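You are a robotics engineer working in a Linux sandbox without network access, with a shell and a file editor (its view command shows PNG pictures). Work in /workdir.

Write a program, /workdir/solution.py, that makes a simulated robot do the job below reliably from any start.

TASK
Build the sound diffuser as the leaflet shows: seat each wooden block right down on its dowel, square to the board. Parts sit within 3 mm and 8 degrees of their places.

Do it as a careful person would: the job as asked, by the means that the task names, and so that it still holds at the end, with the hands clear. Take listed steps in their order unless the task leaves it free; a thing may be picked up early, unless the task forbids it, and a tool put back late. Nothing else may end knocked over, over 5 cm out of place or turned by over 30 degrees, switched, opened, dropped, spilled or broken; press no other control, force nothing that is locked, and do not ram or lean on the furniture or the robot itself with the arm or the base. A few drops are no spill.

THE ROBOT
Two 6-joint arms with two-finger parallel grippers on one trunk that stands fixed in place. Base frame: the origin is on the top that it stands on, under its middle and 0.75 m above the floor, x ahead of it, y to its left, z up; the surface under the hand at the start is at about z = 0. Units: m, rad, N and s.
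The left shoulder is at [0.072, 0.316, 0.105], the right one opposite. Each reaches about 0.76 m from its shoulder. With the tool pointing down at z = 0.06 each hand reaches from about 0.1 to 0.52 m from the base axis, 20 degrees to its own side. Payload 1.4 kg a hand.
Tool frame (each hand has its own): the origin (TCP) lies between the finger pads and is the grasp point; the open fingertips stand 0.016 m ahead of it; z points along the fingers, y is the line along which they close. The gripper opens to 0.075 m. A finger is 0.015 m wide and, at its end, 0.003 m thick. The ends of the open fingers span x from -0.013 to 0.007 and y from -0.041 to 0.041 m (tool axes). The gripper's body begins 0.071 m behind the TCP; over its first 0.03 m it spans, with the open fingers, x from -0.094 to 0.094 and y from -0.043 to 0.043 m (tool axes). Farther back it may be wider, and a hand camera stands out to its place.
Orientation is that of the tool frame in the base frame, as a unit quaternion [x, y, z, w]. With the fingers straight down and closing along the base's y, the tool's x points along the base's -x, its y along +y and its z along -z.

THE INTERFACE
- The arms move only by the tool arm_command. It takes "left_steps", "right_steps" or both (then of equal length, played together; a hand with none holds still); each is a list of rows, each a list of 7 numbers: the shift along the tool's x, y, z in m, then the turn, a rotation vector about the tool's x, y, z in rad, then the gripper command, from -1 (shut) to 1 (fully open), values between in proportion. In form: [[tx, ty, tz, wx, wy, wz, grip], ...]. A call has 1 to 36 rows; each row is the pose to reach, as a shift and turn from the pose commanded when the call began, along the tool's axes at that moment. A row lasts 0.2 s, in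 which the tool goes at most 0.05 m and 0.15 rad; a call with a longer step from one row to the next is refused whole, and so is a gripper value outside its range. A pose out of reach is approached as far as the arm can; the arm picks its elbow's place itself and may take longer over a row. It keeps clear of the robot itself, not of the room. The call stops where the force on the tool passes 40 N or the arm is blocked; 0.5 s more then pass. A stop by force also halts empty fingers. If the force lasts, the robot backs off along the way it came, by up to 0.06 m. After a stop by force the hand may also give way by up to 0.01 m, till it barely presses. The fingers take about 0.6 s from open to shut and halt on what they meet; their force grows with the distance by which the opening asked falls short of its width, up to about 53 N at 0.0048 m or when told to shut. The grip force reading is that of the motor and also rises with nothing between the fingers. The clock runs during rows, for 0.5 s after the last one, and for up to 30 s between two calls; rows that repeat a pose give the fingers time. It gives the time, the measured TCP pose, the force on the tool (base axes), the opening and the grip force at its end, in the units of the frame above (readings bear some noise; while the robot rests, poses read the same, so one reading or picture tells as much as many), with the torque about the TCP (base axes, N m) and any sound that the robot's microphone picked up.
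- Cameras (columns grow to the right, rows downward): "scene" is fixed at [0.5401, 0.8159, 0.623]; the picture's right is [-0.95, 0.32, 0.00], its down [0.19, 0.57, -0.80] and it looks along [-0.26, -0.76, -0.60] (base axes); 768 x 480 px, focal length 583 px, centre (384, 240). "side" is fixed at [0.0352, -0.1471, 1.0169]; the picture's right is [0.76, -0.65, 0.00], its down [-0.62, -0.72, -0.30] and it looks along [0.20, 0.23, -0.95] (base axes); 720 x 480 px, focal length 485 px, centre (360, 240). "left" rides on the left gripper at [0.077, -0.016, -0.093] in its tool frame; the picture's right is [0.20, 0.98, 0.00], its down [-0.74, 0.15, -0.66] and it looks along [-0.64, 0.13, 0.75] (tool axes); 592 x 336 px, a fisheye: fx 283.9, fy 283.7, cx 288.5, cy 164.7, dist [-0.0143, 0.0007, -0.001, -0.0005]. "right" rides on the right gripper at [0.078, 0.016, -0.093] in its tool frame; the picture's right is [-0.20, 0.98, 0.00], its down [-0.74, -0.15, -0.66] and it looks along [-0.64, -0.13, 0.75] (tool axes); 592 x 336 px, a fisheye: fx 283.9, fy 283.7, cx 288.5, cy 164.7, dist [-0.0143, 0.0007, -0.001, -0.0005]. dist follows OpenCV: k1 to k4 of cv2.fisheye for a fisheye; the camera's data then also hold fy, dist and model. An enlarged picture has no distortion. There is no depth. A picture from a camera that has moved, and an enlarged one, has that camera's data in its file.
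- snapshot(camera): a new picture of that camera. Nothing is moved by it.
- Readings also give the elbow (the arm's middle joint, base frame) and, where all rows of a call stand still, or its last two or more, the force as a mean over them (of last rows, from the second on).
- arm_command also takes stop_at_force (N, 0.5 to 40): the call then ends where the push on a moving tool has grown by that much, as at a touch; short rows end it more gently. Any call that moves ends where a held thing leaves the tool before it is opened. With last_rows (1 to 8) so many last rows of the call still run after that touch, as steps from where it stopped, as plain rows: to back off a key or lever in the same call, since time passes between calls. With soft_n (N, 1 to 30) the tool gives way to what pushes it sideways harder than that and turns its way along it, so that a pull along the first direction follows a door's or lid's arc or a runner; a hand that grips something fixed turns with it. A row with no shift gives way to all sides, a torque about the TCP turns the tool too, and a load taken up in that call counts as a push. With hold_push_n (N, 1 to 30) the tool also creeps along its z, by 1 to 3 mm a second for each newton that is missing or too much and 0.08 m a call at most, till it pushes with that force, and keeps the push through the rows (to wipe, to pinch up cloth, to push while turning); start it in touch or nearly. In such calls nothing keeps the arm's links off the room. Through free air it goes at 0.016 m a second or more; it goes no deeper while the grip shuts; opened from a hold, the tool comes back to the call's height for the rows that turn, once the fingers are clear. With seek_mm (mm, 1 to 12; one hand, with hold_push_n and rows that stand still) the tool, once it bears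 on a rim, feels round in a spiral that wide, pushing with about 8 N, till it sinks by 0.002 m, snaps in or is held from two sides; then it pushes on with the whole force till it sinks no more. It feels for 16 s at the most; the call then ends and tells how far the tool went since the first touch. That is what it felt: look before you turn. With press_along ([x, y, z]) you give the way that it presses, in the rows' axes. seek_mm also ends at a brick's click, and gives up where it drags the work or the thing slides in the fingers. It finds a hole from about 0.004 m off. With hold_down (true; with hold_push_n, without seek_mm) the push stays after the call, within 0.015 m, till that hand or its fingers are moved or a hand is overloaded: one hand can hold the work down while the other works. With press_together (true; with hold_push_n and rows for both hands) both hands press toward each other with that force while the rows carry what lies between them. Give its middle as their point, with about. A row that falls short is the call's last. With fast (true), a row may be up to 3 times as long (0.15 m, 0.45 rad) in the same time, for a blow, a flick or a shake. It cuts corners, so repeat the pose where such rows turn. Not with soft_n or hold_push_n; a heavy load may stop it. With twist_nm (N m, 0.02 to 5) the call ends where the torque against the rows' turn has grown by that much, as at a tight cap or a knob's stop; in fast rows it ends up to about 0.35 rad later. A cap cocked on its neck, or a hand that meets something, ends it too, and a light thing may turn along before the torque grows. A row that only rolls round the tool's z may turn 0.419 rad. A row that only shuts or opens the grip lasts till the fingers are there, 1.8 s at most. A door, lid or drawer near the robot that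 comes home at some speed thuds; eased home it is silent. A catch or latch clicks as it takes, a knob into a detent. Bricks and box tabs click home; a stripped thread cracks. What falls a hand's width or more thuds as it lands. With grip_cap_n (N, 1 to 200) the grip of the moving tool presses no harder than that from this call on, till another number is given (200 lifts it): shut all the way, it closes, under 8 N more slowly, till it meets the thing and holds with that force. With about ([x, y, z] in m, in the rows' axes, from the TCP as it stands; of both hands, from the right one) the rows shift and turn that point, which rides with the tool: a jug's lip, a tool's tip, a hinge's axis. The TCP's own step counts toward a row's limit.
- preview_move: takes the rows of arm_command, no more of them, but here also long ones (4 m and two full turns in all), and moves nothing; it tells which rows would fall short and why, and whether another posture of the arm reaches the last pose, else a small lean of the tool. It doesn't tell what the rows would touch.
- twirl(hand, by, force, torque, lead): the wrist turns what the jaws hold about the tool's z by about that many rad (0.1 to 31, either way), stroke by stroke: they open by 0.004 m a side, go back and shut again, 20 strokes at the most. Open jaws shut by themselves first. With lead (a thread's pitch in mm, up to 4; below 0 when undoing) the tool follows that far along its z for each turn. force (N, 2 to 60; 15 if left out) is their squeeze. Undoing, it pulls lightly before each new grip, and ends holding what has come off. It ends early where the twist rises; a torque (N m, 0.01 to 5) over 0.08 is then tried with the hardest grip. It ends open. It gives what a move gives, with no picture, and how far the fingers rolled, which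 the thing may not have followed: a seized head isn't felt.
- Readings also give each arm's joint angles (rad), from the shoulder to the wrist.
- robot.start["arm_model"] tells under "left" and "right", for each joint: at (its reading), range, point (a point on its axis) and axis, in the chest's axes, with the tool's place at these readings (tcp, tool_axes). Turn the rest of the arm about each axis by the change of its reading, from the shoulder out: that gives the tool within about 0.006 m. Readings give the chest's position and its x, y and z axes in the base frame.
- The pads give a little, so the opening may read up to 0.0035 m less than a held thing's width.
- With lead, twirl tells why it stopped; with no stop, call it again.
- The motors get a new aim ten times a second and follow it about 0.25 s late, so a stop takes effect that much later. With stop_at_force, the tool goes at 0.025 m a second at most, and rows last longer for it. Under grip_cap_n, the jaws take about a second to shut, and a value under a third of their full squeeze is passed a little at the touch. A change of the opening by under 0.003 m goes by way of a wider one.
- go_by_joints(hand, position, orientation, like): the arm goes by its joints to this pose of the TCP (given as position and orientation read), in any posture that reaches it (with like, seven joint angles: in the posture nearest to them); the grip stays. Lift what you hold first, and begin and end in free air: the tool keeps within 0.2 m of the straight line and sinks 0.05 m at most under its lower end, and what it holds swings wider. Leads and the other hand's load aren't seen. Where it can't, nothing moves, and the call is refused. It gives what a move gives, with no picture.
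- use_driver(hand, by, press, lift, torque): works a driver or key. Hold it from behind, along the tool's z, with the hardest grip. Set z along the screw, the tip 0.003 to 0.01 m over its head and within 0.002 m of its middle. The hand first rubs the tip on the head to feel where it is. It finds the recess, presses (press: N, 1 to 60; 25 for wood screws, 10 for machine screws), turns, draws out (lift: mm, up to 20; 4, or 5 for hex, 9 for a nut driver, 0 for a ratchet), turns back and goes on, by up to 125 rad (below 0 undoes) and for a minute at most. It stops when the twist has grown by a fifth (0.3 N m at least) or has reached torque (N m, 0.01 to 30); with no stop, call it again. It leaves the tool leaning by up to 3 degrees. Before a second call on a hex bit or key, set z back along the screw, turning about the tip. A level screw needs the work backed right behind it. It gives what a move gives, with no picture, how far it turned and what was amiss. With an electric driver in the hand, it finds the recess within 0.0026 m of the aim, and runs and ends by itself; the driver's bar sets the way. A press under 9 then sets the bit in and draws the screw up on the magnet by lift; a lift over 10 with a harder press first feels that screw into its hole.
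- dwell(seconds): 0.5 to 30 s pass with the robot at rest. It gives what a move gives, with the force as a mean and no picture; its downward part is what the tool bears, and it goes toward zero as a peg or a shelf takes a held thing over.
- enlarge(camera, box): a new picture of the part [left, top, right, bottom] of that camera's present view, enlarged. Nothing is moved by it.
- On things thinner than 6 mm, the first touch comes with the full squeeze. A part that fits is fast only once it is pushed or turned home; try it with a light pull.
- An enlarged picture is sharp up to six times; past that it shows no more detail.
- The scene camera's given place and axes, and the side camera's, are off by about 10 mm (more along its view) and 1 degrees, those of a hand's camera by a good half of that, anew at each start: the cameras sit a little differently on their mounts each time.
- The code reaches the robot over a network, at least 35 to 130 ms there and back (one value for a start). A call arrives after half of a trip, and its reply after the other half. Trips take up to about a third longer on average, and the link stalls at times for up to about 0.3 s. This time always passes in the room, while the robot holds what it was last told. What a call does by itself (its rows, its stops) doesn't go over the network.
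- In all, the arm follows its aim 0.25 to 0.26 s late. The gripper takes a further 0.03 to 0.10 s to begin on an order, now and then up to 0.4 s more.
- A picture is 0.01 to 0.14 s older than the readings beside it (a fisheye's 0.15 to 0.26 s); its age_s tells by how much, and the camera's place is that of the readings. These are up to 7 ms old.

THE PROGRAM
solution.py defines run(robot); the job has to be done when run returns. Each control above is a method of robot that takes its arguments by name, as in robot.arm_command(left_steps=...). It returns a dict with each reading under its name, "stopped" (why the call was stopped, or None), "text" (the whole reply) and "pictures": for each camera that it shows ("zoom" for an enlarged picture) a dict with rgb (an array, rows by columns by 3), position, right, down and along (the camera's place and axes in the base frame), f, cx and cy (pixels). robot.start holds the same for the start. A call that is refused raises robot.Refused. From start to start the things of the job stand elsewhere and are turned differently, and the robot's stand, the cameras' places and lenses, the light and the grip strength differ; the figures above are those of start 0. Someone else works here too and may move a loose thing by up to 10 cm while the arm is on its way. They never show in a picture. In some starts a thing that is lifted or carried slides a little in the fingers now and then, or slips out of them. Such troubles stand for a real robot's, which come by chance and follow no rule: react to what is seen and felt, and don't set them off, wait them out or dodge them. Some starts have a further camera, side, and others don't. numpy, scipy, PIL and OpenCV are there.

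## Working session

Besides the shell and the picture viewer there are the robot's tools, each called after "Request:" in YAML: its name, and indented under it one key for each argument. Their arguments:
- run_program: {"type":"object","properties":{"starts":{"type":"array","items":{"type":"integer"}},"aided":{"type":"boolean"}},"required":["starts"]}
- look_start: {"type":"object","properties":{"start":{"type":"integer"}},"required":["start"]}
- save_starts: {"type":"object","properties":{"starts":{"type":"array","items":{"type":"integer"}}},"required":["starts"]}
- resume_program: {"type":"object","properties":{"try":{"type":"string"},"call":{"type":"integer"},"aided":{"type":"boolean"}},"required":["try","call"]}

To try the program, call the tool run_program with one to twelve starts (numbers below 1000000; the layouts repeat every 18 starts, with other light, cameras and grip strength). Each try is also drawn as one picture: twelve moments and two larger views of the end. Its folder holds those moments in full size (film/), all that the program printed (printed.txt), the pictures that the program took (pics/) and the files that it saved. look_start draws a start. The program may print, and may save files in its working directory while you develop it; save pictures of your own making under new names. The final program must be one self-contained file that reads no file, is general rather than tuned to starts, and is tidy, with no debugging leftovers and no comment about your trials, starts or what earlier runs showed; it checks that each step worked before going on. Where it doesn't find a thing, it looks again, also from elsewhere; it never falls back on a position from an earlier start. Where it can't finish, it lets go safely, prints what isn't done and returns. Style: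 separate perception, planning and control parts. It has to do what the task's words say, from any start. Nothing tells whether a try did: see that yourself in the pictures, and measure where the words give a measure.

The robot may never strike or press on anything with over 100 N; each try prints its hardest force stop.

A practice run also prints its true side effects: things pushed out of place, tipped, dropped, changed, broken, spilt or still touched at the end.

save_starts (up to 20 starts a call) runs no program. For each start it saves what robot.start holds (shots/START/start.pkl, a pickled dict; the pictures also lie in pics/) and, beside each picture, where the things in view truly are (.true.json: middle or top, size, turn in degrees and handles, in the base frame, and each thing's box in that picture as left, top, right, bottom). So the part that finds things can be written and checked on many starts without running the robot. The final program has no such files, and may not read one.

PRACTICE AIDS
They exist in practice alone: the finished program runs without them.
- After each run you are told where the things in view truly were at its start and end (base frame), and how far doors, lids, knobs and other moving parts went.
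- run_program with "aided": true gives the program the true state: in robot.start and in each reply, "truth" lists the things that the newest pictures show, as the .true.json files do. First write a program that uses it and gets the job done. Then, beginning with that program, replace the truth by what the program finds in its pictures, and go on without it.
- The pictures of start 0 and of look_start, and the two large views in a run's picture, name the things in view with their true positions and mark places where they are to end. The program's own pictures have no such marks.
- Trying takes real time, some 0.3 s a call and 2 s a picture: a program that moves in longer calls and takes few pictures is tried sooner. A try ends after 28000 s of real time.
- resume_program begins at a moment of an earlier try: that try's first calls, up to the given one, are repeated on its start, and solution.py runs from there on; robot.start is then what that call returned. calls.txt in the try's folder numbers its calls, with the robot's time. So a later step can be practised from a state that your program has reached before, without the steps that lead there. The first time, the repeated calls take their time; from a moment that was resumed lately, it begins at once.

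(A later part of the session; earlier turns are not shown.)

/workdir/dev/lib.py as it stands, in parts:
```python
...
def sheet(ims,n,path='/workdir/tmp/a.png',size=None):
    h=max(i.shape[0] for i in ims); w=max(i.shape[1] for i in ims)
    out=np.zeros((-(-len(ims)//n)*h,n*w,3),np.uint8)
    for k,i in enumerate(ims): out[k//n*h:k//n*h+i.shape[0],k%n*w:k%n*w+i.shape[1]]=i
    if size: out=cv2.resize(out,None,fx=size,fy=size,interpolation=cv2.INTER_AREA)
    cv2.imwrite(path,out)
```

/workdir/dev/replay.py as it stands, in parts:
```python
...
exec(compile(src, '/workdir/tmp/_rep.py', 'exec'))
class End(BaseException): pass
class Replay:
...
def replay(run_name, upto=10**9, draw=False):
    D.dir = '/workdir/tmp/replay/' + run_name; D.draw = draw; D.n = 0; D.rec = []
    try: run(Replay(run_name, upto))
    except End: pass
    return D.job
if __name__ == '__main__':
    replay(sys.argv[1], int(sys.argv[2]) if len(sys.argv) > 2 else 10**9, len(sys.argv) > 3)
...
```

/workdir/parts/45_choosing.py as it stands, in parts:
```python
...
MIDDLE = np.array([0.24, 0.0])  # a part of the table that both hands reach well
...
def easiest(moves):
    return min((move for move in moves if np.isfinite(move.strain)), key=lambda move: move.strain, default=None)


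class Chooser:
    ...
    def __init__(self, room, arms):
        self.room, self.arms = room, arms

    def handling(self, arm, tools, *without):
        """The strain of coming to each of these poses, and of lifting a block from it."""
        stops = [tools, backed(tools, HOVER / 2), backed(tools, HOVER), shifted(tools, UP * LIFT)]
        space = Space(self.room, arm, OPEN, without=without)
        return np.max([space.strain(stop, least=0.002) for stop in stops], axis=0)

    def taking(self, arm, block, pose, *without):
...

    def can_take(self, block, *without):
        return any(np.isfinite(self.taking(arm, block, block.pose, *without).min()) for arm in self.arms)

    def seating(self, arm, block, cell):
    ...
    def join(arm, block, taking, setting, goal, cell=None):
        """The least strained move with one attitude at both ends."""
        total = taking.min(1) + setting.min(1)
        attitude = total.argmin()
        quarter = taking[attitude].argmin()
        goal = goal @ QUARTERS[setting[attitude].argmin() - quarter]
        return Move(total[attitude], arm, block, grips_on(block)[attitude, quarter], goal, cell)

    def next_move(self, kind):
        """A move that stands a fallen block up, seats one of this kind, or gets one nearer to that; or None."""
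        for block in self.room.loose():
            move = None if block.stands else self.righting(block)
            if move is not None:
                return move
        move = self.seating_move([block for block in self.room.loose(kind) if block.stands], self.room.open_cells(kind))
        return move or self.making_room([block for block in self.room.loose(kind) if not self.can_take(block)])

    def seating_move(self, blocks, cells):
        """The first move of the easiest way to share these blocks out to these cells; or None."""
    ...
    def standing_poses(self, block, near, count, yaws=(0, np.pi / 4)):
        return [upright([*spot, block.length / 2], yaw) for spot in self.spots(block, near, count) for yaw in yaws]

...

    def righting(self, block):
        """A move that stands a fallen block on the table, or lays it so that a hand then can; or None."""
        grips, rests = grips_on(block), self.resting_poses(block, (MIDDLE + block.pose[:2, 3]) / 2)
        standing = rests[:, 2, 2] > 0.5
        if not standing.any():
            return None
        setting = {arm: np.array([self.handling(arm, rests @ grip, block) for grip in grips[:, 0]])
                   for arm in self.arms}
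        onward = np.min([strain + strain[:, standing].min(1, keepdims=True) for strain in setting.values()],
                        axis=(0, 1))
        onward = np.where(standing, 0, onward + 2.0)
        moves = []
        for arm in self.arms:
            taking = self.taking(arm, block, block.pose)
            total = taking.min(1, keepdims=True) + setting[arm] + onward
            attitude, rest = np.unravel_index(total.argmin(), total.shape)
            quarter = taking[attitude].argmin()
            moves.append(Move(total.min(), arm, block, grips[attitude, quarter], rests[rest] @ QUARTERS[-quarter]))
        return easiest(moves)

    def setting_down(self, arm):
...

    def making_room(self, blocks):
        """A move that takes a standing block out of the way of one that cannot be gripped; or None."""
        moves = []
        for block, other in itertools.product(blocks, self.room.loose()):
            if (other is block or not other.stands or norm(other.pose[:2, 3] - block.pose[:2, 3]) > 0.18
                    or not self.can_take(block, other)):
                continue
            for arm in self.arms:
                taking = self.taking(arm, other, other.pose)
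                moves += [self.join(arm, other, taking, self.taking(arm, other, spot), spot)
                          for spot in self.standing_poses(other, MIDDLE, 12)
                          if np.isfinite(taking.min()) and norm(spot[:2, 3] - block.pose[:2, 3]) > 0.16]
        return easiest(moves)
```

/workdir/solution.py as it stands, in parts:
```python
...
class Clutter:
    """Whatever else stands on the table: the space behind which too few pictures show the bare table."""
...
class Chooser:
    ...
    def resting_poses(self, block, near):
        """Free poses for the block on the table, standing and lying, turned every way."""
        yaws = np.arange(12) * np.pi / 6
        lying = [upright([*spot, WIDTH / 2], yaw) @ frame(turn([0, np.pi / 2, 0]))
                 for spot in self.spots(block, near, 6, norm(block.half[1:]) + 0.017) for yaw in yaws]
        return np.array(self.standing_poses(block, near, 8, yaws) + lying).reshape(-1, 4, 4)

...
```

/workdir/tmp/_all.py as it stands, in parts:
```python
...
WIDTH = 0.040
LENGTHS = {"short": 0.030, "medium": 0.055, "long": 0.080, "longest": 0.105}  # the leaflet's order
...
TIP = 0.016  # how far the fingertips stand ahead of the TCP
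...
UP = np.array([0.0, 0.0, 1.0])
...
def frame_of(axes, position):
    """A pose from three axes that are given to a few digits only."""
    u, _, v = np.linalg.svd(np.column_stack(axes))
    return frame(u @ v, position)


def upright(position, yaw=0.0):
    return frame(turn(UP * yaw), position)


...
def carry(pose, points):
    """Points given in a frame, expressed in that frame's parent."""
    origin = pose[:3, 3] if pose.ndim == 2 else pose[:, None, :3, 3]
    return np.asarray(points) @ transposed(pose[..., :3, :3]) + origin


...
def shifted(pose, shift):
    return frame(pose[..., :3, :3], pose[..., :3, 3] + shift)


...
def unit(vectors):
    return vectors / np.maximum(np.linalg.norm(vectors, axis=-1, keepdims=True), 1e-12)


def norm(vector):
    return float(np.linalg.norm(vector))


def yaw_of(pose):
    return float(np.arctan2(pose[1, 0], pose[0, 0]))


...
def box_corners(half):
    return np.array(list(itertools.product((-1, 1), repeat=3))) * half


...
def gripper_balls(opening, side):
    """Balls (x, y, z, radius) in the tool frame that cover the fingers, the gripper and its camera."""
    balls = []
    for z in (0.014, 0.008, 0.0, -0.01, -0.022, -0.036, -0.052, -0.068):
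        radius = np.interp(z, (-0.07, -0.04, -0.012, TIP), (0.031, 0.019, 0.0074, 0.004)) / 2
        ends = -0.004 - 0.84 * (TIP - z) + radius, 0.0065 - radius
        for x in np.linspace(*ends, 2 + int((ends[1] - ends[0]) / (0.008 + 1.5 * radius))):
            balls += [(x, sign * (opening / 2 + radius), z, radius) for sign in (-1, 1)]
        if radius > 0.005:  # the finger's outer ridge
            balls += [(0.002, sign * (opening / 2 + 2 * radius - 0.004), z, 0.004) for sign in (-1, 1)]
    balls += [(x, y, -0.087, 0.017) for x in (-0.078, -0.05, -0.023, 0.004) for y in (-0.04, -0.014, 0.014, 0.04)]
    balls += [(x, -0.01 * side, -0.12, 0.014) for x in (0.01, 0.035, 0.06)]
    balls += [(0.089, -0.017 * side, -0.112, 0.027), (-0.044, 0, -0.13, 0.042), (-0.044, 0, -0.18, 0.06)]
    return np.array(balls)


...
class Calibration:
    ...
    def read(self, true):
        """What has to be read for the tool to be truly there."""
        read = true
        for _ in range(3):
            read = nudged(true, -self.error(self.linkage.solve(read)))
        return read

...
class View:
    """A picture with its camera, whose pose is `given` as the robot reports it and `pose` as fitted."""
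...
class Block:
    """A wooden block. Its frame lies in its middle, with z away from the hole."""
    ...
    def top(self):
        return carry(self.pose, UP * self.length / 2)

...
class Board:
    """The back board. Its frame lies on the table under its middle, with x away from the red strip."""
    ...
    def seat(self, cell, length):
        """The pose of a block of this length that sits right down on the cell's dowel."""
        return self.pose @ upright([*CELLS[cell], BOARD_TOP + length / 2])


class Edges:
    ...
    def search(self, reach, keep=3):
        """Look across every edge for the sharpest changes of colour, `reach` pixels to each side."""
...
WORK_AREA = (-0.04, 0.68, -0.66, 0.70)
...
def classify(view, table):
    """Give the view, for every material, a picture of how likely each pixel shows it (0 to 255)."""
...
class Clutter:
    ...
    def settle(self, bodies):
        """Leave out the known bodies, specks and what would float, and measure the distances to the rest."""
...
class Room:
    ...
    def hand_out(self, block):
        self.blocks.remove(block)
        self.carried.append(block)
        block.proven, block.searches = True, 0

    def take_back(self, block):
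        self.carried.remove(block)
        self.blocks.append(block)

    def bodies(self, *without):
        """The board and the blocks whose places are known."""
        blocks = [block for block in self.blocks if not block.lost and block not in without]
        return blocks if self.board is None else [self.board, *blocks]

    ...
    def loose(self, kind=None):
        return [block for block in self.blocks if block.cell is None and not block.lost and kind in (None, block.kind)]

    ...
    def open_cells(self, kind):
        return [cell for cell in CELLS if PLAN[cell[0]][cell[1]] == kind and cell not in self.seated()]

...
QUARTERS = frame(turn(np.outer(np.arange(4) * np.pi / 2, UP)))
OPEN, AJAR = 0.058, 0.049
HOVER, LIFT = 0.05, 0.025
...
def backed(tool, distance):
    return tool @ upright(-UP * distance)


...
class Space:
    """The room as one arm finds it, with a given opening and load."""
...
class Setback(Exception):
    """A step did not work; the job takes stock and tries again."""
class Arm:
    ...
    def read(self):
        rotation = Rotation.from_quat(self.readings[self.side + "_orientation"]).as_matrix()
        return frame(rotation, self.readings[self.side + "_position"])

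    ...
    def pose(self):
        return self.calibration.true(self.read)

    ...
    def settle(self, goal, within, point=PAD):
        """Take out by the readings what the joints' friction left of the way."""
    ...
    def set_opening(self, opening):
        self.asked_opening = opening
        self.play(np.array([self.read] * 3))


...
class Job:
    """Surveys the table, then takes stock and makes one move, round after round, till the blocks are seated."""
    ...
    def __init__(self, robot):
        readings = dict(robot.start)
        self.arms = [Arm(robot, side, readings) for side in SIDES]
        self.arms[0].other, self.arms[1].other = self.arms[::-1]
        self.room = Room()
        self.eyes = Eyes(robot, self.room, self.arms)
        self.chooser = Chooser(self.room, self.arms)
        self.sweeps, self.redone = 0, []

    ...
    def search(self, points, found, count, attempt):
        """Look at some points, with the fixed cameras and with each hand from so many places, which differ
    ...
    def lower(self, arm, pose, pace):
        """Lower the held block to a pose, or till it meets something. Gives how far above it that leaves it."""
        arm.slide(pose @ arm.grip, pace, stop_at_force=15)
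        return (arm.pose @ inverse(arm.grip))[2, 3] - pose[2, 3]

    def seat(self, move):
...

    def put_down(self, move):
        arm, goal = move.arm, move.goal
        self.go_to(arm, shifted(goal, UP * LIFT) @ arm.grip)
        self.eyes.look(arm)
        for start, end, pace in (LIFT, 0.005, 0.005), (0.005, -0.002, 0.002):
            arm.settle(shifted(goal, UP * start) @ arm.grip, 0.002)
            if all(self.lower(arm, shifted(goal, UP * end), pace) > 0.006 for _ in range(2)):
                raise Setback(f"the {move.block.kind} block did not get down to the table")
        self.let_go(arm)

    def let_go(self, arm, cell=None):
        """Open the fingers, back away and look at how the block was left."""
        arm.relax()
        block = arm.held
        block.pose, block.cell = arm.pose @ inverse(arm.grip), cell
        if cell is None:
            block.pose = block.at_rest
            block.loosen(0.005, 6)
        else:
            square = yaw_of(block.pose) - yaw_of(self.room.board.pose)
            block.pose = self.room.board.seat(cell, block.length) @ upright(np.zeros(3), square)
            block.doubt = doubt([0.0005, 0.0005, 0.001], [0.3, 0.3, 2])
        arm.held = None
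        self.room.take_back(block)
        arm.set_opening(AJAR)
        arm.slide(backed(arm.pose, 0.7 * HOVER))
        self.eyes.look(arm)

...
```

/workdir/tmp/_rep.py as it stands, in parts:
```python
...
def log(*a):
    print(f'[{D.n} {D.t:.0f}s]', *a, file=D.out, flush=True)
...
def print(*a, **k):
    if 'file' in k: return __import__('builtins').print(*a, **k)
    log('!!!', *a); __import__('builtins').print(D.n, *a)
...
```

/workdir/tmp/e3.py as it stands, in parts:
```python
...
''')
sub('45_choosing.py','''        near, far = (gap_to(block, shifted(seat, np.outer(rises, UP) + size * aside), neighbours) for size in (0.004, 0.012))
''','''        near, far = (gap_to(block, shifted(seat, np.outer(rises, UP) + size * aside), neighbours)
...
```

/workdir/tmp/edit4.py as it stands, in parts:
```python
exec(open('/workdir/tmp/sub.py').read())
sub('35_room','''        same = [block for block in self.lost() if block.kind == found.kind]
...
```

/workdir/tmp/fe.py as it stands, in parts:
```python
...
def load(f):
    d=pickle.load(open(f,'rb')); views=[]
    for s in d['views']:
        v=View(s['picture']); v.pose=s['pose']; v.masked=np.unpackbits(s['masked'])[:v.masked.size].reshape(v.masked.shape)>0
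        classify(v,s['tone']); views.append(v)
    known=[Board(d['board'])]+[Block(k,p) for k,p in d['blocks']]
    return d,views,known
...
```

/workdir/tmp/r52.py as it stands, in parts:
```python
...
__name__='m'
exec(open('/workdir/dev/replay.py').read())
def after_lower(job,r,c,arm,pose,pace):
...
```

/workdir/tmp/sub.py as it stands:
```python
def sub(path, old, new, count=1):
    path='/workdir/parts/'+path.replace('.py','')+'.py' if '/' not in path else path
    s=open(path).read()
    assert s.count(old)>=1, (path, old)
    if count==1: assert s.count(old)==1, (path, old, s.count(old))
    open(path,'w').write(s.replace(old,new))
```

```bash
cd /workdir && python3 - <<'E'
exec(open('/workdir/tmp/sub.py').read())
sub('15_arm_model', "ends = -0.004 - 0.84 * (TIP - z) + radius, 0.0065 - radius", "ends = -0.004 - 0.95 * (TIP - z) + radius, 0.0065 - radius")
sub('15_arm_model', """    balls += [(x, y, -0.087, 0.017)""", """    balls += [(x, sign * (opening / 2 + y), z, 0.008) for sign in (-1, 1) for y in (0.008, 0.02)
              for x, z in ((-0.057, -0.045), (-0.072, -0.051), (-0.088, -0.055))]  # where the fingers flare out
    balls += [(x, y, -0.087, 0.017)""")
sub('45_choosing', '''        """The strain of coming to each of these poses, and of lifting a block from it."""
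        stops = [tools, backed(tools, HOVER / 2), backed(tools, HOVER), shifted(tools, UP * LIFT)]
        space = Space(self.room, arm, OPEN, without=without)
        return np.max([space.strain(stop, least=0.002) for stop in stops], axis=0)
''', '''        """The strain of coming to each of these poses, of shutting the fingers there and of lifting a block."""
        wide, shut = (Space(self.room, arm, opening, without=without) for opening in (OPEN, WIDTH))
        stops = ((wide, tools), (wide, backed(tools, HOVER / 2)), (wide, backed(tools, HOVER)),
                 (shut, tools), (shut, shifted(tools, UP * LIFT)))
        strain = np.zeros(tools.shape[:-2])
        for space, stop in stops:
            able = np.isfinite(strain)
            if able.any():
                strain[able] = np.maximum(strain[able], space.strain(stop[able], least=0.002))
        return strain
''')
sub('45_choosing', '''        self.room, self.arms = room, arms

''', '''        self.room, self.arms = room, arms
        self.unseats = False  # whether seated blocks may be taken off again to get at a fallen one
        self.shunted = []

''')
sub('45_choosing', '''    def can_take(self, block, *without):
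        return any(np.isfinite(self.taking(arm, block, block.pose, *without).min()) for arm in self.arms)
''', '''    def can_take(self, block, onward=(0, 0), without=()):
        """Whether a hand can grip the block in an attitude whose onward strain, given by hand, is finite."""
        return any(np.isfinite(self.taking(arm, block, block.pose, *without).min(1) + strains).any()
                   for arm, strains in zip(self.arms, onward))
''')
sub('45_choosing', '''        move = self.seating_move([block for block in self.room.loose(kind) if block.stands], self.room.open_cells(kind))
        return move or self.making_room([block for block in self.room.loose(kind) if not self.can_take(block)])
''', '''        blocks = [block for block in self.room.loose(kind) if block.stands]
        move = self.seating_move(blocks, self.room.open_cells(kind))
        return move or next(filter(None, map(self.making_room, blocks)), None)
''')
sub('45_choosing', '''    def righting(self, block):
        """A move that stands a fallen block on the table, or lays it so that a hand then can; or None."""
''', '''    def righting(self, block, depth=2):
        """A move that stands a block on the table, lays it so that a hand then can, or makes room for that; or None."""
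''')
sub('45_choosing', '''rests[rest] @ QUARTERS[-quarter]))
        return easiest(moves)
''', '''rests[rest] @ QUARTERS[-quarter]))
        return easiest(moves) or self.making_room(block, [(setting[arm] + onward).min(1) for arm in self.arms], depth)
''')
s=open('parts/45_choosing.py').read()
s=s[:s.index('    def making_room')]+'''    def making_room(self, block, onward=(0, 0), depth=2):
        """A move that takes away one of the fewest blocks that keep the hands off this one; or None."""
        gaps = {other: norm(other.pose[:2, 3] - block.pose[:2, 3]) for other in self.room.bodies(block)[1:]
                if self.shunted.count(other) < 2 and (other.cell is None or self.unseats)}
        near = [other for other in gaps if gaps[other] < 0.18]
        if depth == 0 or self.can_take(block, onward) or not self.can_take(block, onward, near):
            return None
        for other in sorted(near, key=lambda other: (other.cell is None, -gaps[other])):
            if self.can_take(block, onward, [each for each in near if each is not other]):
                near.remove(other)
        for other in sorted(near, key=lambda other: -other.top[2]):
            move = self.shunting(other, block) if other.stands else self.righting(other, depth - 1)
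            if move is not None:
                self.shunted.append(move.block)
                return move
        return None

    def shunting(self, block, away_from):
        """A move that stands a standing block elsewhere, away from another; or None."""
        spots = [spot for spot in self.standing_poses(block, MIDDLE, 12)
                 if norm(spot[:2, 3] - away_from.pose[:2, 3]) > 0.16]
        taking = {arm: self.taking(arm, block, block.pose) for arm in self.arms}
        return easiest(self.join(arm, block, taking[arm], self.taking(arm, block, spot), spot)
                       for arm in self.arms for spot in spots)
'''
open('parts/45_choosing.py','w').write(s)
sub('35_room', "block.proven, block.searches = True, 0", "block.cell, block.proven, block.searches = None, True, 0")
sub('60_job', '''            if all(self.lower(arm, shifted(goal, UP * end), pace) > 0.006 for _ in range(2)):
                raise Setback(f"the {move.block.kind} block did not get down to the table")
        self.let_go(arm)
''', '''            if all(self.lower(arm, shifted(goal, UP * end), pace) > 0.006 for _ in range(2)):
                self.balks += 1
                if self.balks < 4:
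                    raise Setback(f"the {move.block.kind} block did not get down to the table")
                break
        self.let_go(arm)
''')
sub('60_job', '''    def put_down(self, move):
''', '''    def put_down(self, move):
        """Set the held block on the table. After balking at three spots, let it go from as low as it gets."""
''')
sub('60_job', "        self.sweeps, self.redone = 0, []", "        self.sweeps, self.balks, self.redone = 0, 0, []")
sub('60_job', '''        arm.held = None
        self.room.take_back(block)
        arm.set_opening(AJAR)''', '''        arm.held, self.balks = None, 0
        self.room.take_back(block)
        arm.set_opening(AJAR)''')
sub('60_job', '''                    for arm in self.arms:
                        arm.patience += 1
''', '''                    for arm in self.arms:
                        arm.patience += 1
                elif kind and not self.chooser.unseats:
                    self.chooser.unseats = True
''')
E
cat > tmp/room38.py <<'E'
import sys,re; sys.path.insert(0,'/workdir/dev')
from lib import *
class R: pass
for n,axis,at in ((38,[-.21,.98,0],[.4215,.1563,.02]),(48,[.92,.4,0],[.4176,-.0026,.038])):
    r=R(); r.start=pickle.load(open(f'/workdir/runs/023_start{n}/rec.pkl','rb'))[0]
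    job=Job(r); room=job.room; L=open(f'/workdir/runs/023_start{n}/log.txt').read()
    m=re.search(r'board \[([^\]]*)\] yaw (\S+)',L); room.board=Board(upright(np.array(m[1].split(),float)/1000,np.radians(float(m[2]))))
    ends=re.findall(r'END (\w+)(@\(\d, \d\))? \[([^\]]*)\] \[([^\]]*)\]',L)
    for kind,cell,p,a in ends[:-1]:
        p=np.array(p.split(),float)/1000; a=np.array(a.split(),float)
        b=Block(kind,None)
        if cell: b.cell=eval(cell[1:]); b.pose=room.board.seat(b.cell,b.length)
        else: b.pose=upright(p+UP*b.length/2,np.radians(a[2])+yaw_of(room.board.pose))
        room.blocks.append(b)
    z=unit(np.array(axis,float)); b=Block(ends[-1][0],frame_of([UP,np.cross(z,UP),z],at)); room.blocks.append(b); b.proven=False
    room.clutter.free[:]=True; xb,yb=room.board.pose[:2,3]; P=room.clutter.places
    room.clutter.free[(P[...,0]>xb+.15)&(P[...,1]<yb+.15)&(P[...,2]<.15)]=False
    room.clutter.settle(room.bodies())
    for _ in range(16):
        kind=next((k for k in LENGTHS if room.open_cells(k)),None)
        if kind is None: print('done'); break
        t=time.time(); m=job.chooser.next_move(kind)
        if m is None:
            print('none')
            if job.chooser.unseats: break
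            job.chooser.unseats=True; continue
        print(f'{time.time()-t:.0f}s',m.arm.side,m.block.kind,m.block.cell,m.block.pose[:3,3],'->',m.cell or m.goal[:3,3],m.goal[:3,2],'tilt %.0f'%np.degrees(np.arccos(-(m.goal@m.grip)[2,2])),'%.1f'%m.strain,flush=True)
        m.block.pose,m.block.cell=m.goal,m.cell
E
python3 tmp/room38.py
```

```text
2s left medium None [0.421 0.156 0.02 ] -> [0.34 0.17 0.02] [-0.5    0.866  0.   ] tilt 8 2.8
2s left medium None [0.34 0.17 0.02] -> [0.26  0.15  0.028] [0. 0. 1.] tilt 45 0.0
0s left medium None [0.26  0.15  0.028] -> (2, 0) [0. 0. 1.] tilt 18 0.0
0s left long None [0.47  0.095 0.04 ] -> (0, 0) [0. 0. 1.] tilt 26 0.2
0s right long None [ 0.323 -0.307  0.04 ] -> (1, 2) [0. 0. 1.] tilt 18 0.0
0s right long None [ 0.403 -0.291  0.04 ] -> (2, 3) [0. 0. 1.] tilt 26 0.1
0s left long None [ 0.168 -0.112  0.04 ] -> (3, 1) [0. 0. 1.] tilt 18 0.0
0s left longest None [0.423 0.244 0.052] -> (0, 2) [0. 0. 1.] tilt 41 1.1
0s right longest None [ 0.457 -0.243  0.052] -> (1, 3) [0. 0. 1.] tilt 18 0.3
0s left longest None [0.53  0.19  0.052] -> (2, 1) [0. 0. 1.] tilt 26 0.1
done
none
5s left longest (0, 2) [0.422 0.062 0.07 ] -> [ 0.32  -0.11   0.052] [0. 0. 1.] tilt 52 0.0
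2s right longest None [ 0.418 -0.003  0.038] -> [ 0.18 -0.09  0.02] [0. 1. 0.] tilt 8 3.5
2s left longest None [ 0.18 -0.09  0.02] -> [0.16  0.09  0.052] [0. 0. 1.] tilt 45 0.0
0s left longest None [ 0.32  -0.11   0.052] -> (0, 2) [0. 0. 1.] tilt 26 0.1
0s left longest None [0.16  0.09  0.052] -> (1, 3) [0. 0. 1.] tilt 18 0.3
done
```

```bash
cd /workdir && cat > tmp/r38.py <<'E'
import sys,pickle,os
exec(compile(open('/workdir/runs/023_start38/solution.py').read(),'sol','exec'))
src=open('/workdir/dev/replay.py').read(); exec(src[src.index('class End'):src.index("if __name__")])
job=replay('023_start38',320)
ch=job.chooser; room=job.room; P=lambda *a: sys.stdout.write(' '.join(map(str,a))+'\n')
for b in room.loose():
    if not b.stands:
        P(b.kind,b.pose[:3,3]*1000,b.pose[:3,:3].round(2).tolist(),b.rests)
        for arm in job.arms:
            t=ch.taking(arm,b,b.pose); P(arm.side,'takes',np.argwhere(np.isfinite(t)).tolist(),t[np.isfinite(t)],len(arm.mishaps))
        rests=ch.resting_poses(b,(MIDDLE+b.pose[:2,3])/2); P(len(rests),(rests[:,2,2]>.5).sum(), np.unique(rests[:,:2,3].round(2),axis=0).tolist())
        P(ch.righting(b))
E
time python3 tmp/r38.py | tail -8
```

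```text
0 side camera hidden
124 injected drop
223 injected drop
real	1m52.952s
user	2m0.725s
sys	0m0.385s
```

```bash
cd /workdir && tail -5 tmp/replay/023_start38/log.txt | cut -c1-200; grep -n "TAKE" runs/023_start38/log.txt | cut -c1-220; sed -i 's/023_start38.,320/023_start38'"'"',313/' tmp/r38.py; cat tmp/r38.py | sed -n 4p
```

```text
[320 626s] END short@(3, 0) [0.1 0.3 0.3] [-0.2  0.1  0.2] 
[320 626s] END medium@(0, 1) [ 0.  -0.2  0.2] [0.1 0.1 0.2] 
[320 626s] END medium@(3, 3) [ 0.  -0.3 -0. ] [-0.   0.2  0. ] 
[320 626s] END long [ 403.5 -291.3    0. ] [-0.  -0.   3.3] 
[320 626s] real time 112 cpu 121
5:[51 109s] === TAKE left short [177.4 147.6   0. ] [ 0.  -0.   0.7] tilt 26  to (1, 1) strain 3.2 heading -93
23:[76 179s] === TAKE right short [ 205.4 -226.7    0. ] [ 0.   0.  26.1] tilt 18  to (2, 2) strain 0.1 heading 87
39:[107 228s] === TAKE left short [245.1 149.6   0. ] [ -0.   0. -16.] tilt 18  to (3, 0) strain 1.5 heading -93
55:[140 285s] === TAKE right short [291.3  68.2  17.2] [-0.7  2.  26.7] tilt 23 FALLEN z [-0.01, 0.04, 1.0] goal z [0.0, 0.0, 1.0] to [ 160. -250.] strain 1.7 heading -30
65:[162 341s] === TAKE right short [ 158.5 -250.2   -0. ] [ -0.    0.  -26.6] tilt 0  to (3, 0) strain 7.6 heading -3
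81:[184 373s] === TAKE right medium [ 389.1 -228.4    0. ] [ -0.   0. -25.] tilt 26  to (0, 1) strain 0.1 heading -3
95:[206 402s] === TAKE left medium [352.2 251.6   0. ] [ -0.   -0.  -11.6] tilt 10  to (2, 0) strain 1.3 heading -93
111:[240 463s] === TAKE right medium [ 433.2 -343.8    0. ] [ -0.    0.  -12.1] tilt 18  to (3, 3) strain 0.0 heading 87
127:[266 511s] === TAKE right long [356.3 172.9   0. ] [ 0.  0. 19.] tilt 47  to [ 400. -290.] strain 1.8 heading -0
job=replay('023_start38',313)
```

```bash
cd /workdir && python3 - <<'E'
s=open('/workdir/tmp/r38.py').read()
s=s.replace("job=replay('023_start38',313)","def stop(*a): raise End\nRoom.forget_unproven=stop\njob=replay('023_start38',400)")
open('/workdir/tmp/r38.py','w').write(s)
E
python3 tmp/r38.py | tail -8
```

```text
0 side camera hidden
124 injected drop
223 injected drop
medium [421.3 156.   20. ] [[-0.0, 0.98, -0.22], [-0.0, 0.22, 0.98], [1.0, 0.0, 0.0]] True
left takes [[21, 2], [23, 2]] [0.8 0. ] 0
right takes [] [] 0
12 12 [[0.16, -0.25]]
None
```

```bash
cd /workdir && python3 -c "
import cv2,glob,numpy as np
ims=[cv2.resize(cv2.imread(f'runs/023_start{s}/dbg/clutter.jpg'),None,fx=.7,fy=.7) for s in (38,48,51,52,53,55)]
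for i,s in zip(ims,(38,48,51,52,53,55)): cv2.putText(i,str(s),(300,380),0,1,(0,255,255),2)
cv2.imwrite('tmp/a.png',np.vstack([np.hstack(ims[k:k+2]) for k in (0,2,4)]))
"
```

```text
(no output)
```

View /workdir/tmp/a.png

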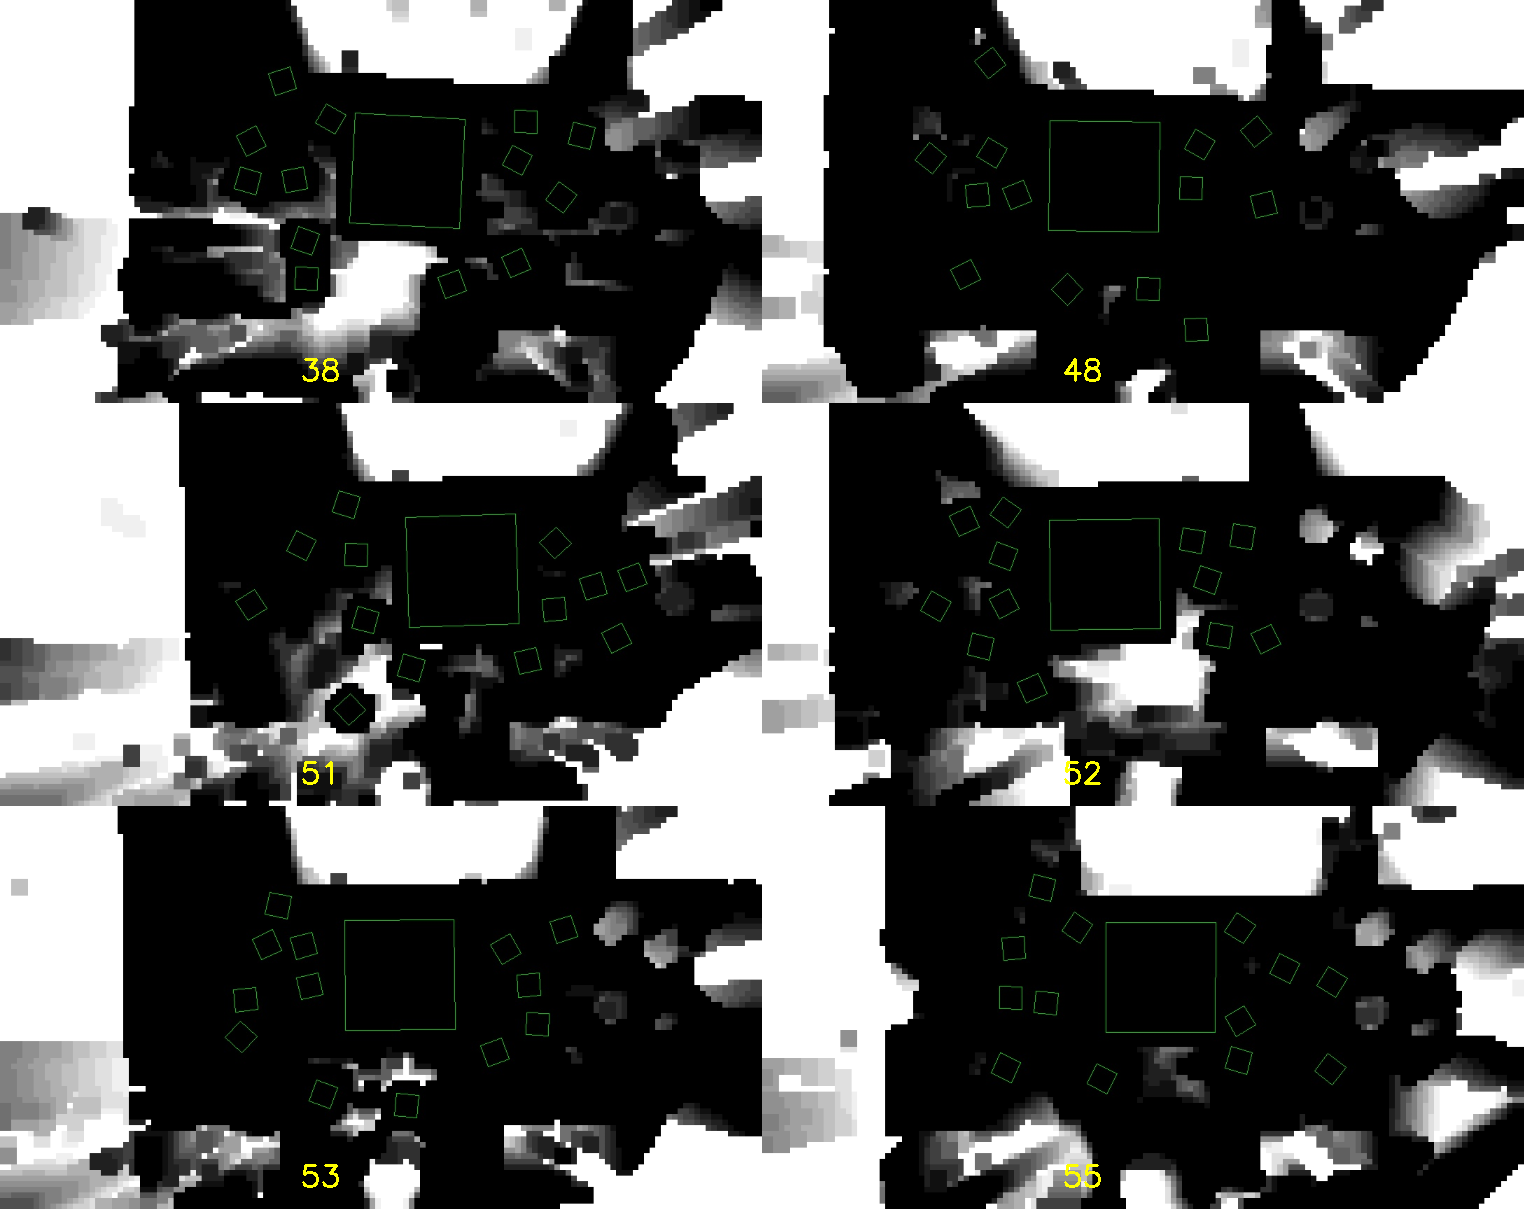

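```bash
cd /workdir && for s in 38 48 51 52 53 55 56 57; do echo $s $(grep -c "side camera hidden" runs/023_start$s/log.txt) $(grep -o "fixed \[.*" runs/023_start$s/log.txt); done; cat > tmp/carve_dump.py <<'E'
# dump what Clutter.carve gets, for the given runs
import sys,pickle,os,glob
def one(run_name):
    g={'__name__':'m'}
    exec(compile(open(f'/workdir/runs/{run_name}/solution.py').read(),'sol','exec'),g)
    src=open('/workdir/dev/replay.py').read(); g.update(pickle=pickle); exec(src[src.index('class End'):src.index("if __name__")],g)
    def carve(self,views,bodies):
        pickle.dump(dict(views=[g['slim'](v) for v in views],board=bodies[0].pose,blocks=[(b.kind,b.pose) for b in bodies[1:]]),open(f'/workdir/tmp/carve/{run_name}.pkl','wb')); raise g['End']
    g['Clutter'].carve=carve
    g['replay'](run_name)
os.makedirs('/workdir/tmp/carve',exist_ok=True)
for r in sys.argv[1:]: one(r)
E
(OMP_NUM_THREADS=1 python3 tmp/carve_dump.py 023_start38 023_start48 023_start51 023_start52 022_start45 022_start46 & OMP_NUM_THREADS=1 python3 tmp/carve_dump.py 023_start53 023_start55 023_start56 023_start57 022_start68; wait) 2>&1 | tail -3; ls -la tmp/carve; cat tmp/fe.py | head -20
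```

```text
38 1 fixed ['scene']
48 1 fixed ['scene']
51 1 fixed ['scene']
52 1 fixed ['scene']
53 0 fixed ['side', 'scene']
55 0 fixed ['scene', 'side']
56 0 fixed ['scene', 'side']
57 1 fixed ['scene']
0 side camera hidden
0 side camera hidden
0 side camera hidden
total 102992
drwxr-xr-x 2 agent agent     4096 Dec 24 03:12 .
drwxr-xr-x 5 agent agent     4096 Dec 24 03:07 ..
-rw-r--r-- 1 agent agent 12924798 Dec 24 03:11 022_start45.pkl
-rw-r--r-- 1 agent agent  6225441 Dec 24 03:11 022_start46.pkl
-rw-r--r-- 1 agent agent 12924965 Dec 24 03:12 022_start68.pkl
-rw-r--r-- 1 agent agent  6225429 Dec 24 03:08 023_start38.pkl
-rw-r--r-- 1 agent agent  6225441 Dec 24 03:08 023_start48.pkl
-rw-r--r-- 1 agent agent  6225429 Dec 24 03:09 023_start51.pkl
-rw-r--r-- 1 agent agent  9683042 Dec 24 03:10 023_start52.pkl
-rw-r--r-- 1 agent agent  9467209 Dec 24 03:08 023_start53.pkl
-rw-r--r-- 1 agent agent 12924965 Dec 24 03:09 023_start55.pkl
-rw-r--r-- 1 agent agent 12924965 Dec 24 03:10 023_start56.pkl
-rw-r--r-- 1 agent agent  9683042 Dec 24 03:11 023_start57.pkl
exec(open('/workdir/dev/lib.py').read())
CASES=pickle.load(open('/workdir/tmp/fall.pkl','rb'))
def load(f):
    d=pickle.load(open(f,'rb')); views=[]
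    for s in d['views']:
        v=View(s['picture']); v.pose=s['pose']; v.masked=np.unpackbits(s['masked'])[:v.masked.size].reshape(v.masked.shape)>0
        classify(v,s['tone']); views.append(v)
    known=[Board(d['board'])]+[Block(k,p) for k,p in d['blocks']]
    return d,views,known
def crops(views,b,known,p,size=70):
    ims=[]
    for v in views:
        c=v.project(p[None])[0]
        k=300/ (v.f*.13/norm(p-v.eye))
        e=[]
        if b is not None:
            e=Edges(v,[b],known,spacing=3)
            if len(e.owner): e.search(3)
        im=draw(v,e,k=1) if False else (255*(v.rgb[...,::-1]/255)**.7).astype(np.uint8)
        im[v.masked]=im[v.masked]*.7+np.array([50,0,0])
```

```bash
cd /workdir && cat > tmp/cv.py <<'E'
exec(open('/workdir/dev/lib.py').read())
def load(f):
    d=pickle.load(open(f,'rb')); views=[]
    for s in d['views']:
        v=View(s['picture']); v.pose=s['pose']; v.masked=np.unpackbits(s['masked'])[:v.masked.size].reshape(v.masked.shape)>0
        classify(v,s['tone']); v.tone=s['tone']; views.append(v)
    return views,[Board(d['board'])]+[Block(k,p) for k,p in d['blocks']]
def show(views,bare_of,n=3):
    ims=[]
    for v in views:
        im=(255*(v.rgb[...,::-1]/255)**.7).astype(np.uint8); b=bare_of(v)>127
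        o=im.copy(); o[~b]=o[~b]*.6+np.array([0,0,100]); o[v.masked]=im[v.masked]*.6+np.array([90,0,0])
        ims.append(cv2.resize(o,(512,300),interpolation=cv2.INTER_AREA))
    sheet(ims,n)
def bare_now(view):
    rough = cv2.morphologyEx(np.log(view.smooth + 15), cv2.MORPH_GRADIENT, np.ones((3, 3))).max(2) > 0.22
    return cv2.erode(view.colours["table"] * ~rough, np.ones((2, 2)))
E
python3 -c "
exec(open('tmp/cv.py').read())
views,bodies=load('tmp/carve/023_start38.pkl'); show(views,bare_now); print(len(views))"
```

```text
10
```

View /workdir/tmp/a.png

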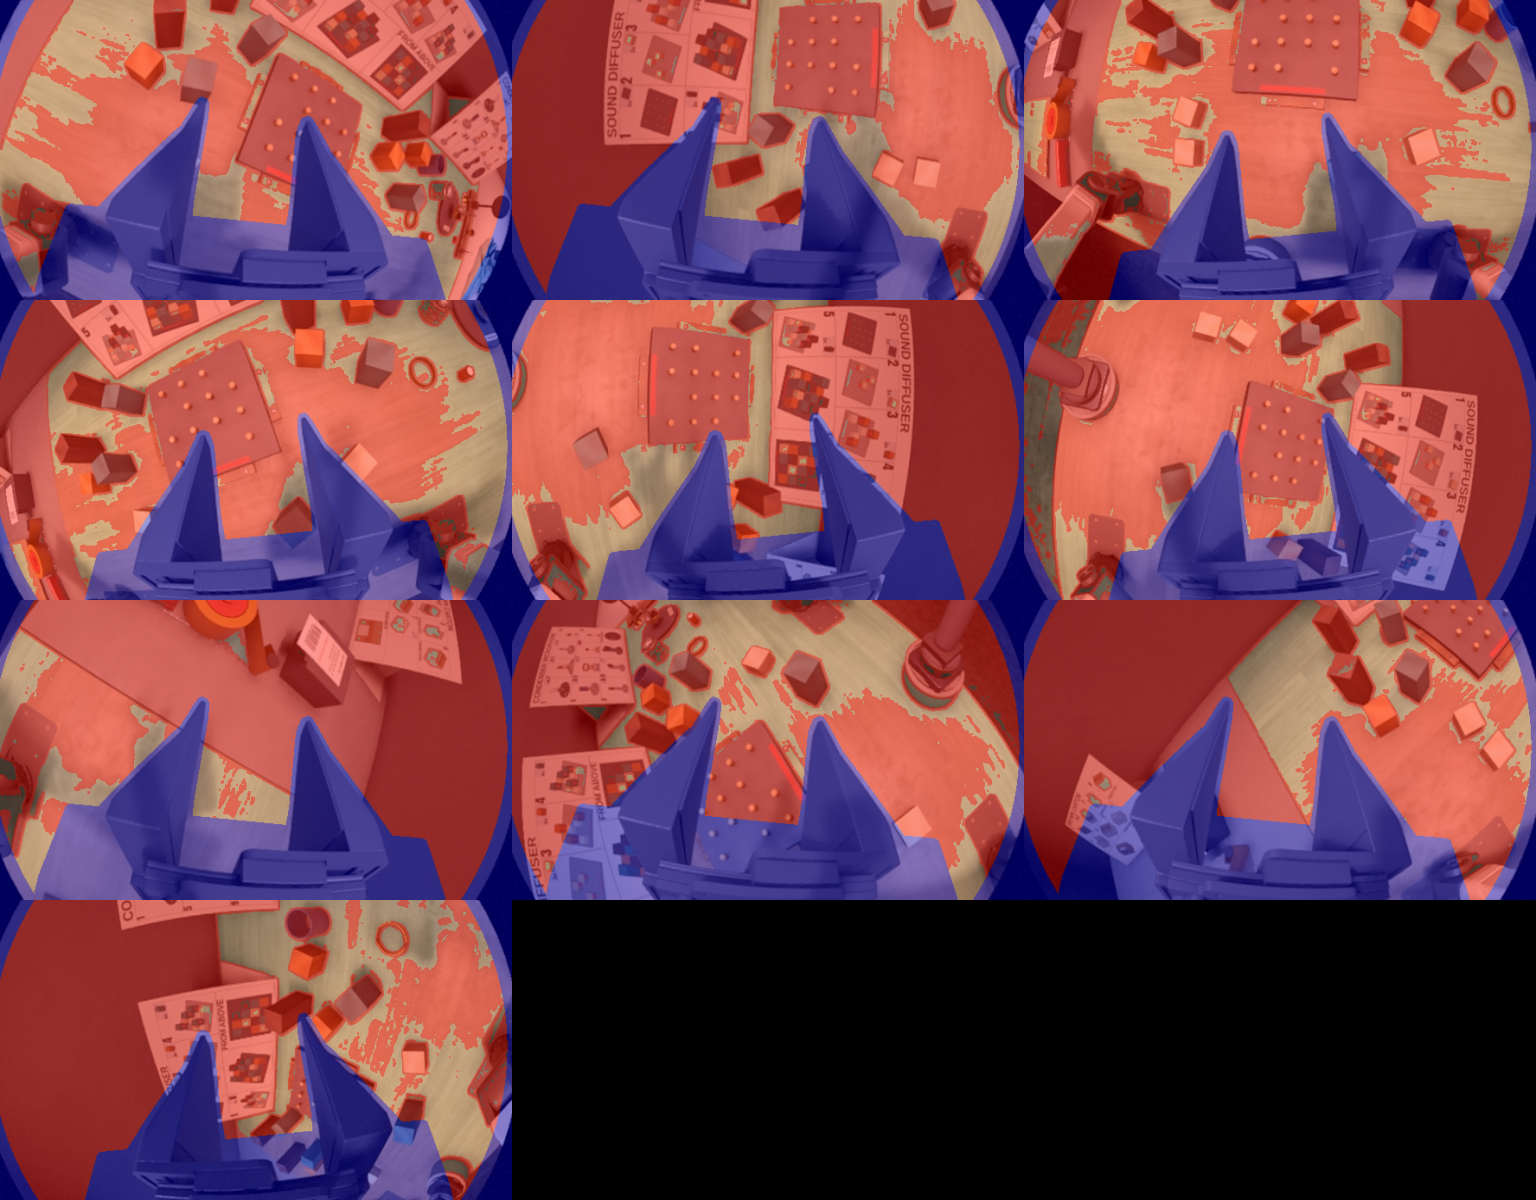

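```bash
cd /workdir && cat >> tmp/cv.py <<'E'
def bare_new(view):
    rough = cv2.morphologyEx(np.log(view.smooth + 15), cv2.MORPH_GRADIENT, np.ones((3, 3))).max(2) > 0.22
    return cv2.erode(cv2.add(view.colours["table"], view.colours["short top"]) * ~rough, np.ones((2, 2)))
def cmap(cl,bodies,tag):
    h = (cl.field <= 0).sum(2)[::-1, ::-1]
    im = cv2.cvtColor(cv2.resize((h * 16).clip(0, 255).astype(np.uint8), None, fx=4, fy=4, interpolation=cv2.INTER_NEAREST), cv2.COLOR_GRAY2BGR)
    for b in bodies:
        p = carry(b.pose, box_corners(b.half))[:, :2]
        cv2.polylines(im, [cv2.convexHull(np.column_stack([(WORK_AREA[3] - .005 - p[:, 1]) * 400, (WORK_AREA[1] - .005 - p[:, 0]) * 400]).astype(np.int32))], True, (0, 200, 0))
    cv2.putText(im,tag,(230,20),0,.6,(0,0,255),2)
    return im
E
python3 -c "
exec(open('tmp/cv.py').read())
ims=[]
for f in sorted(glob.glob('tmp/carve/*.pkl')):
    views,bodies=load(f)
    for v in views: v.colours['table']=cv2.add(v.colours['table'],v.colours['short top'])
    c=Clutter(); c.carve(views,bodies); ims.append(cmap(c,bodies,f[-6:-4]+' %d'%len(views)))
sheet(ims,3,size=.95)"
```

```text
(no output)
```

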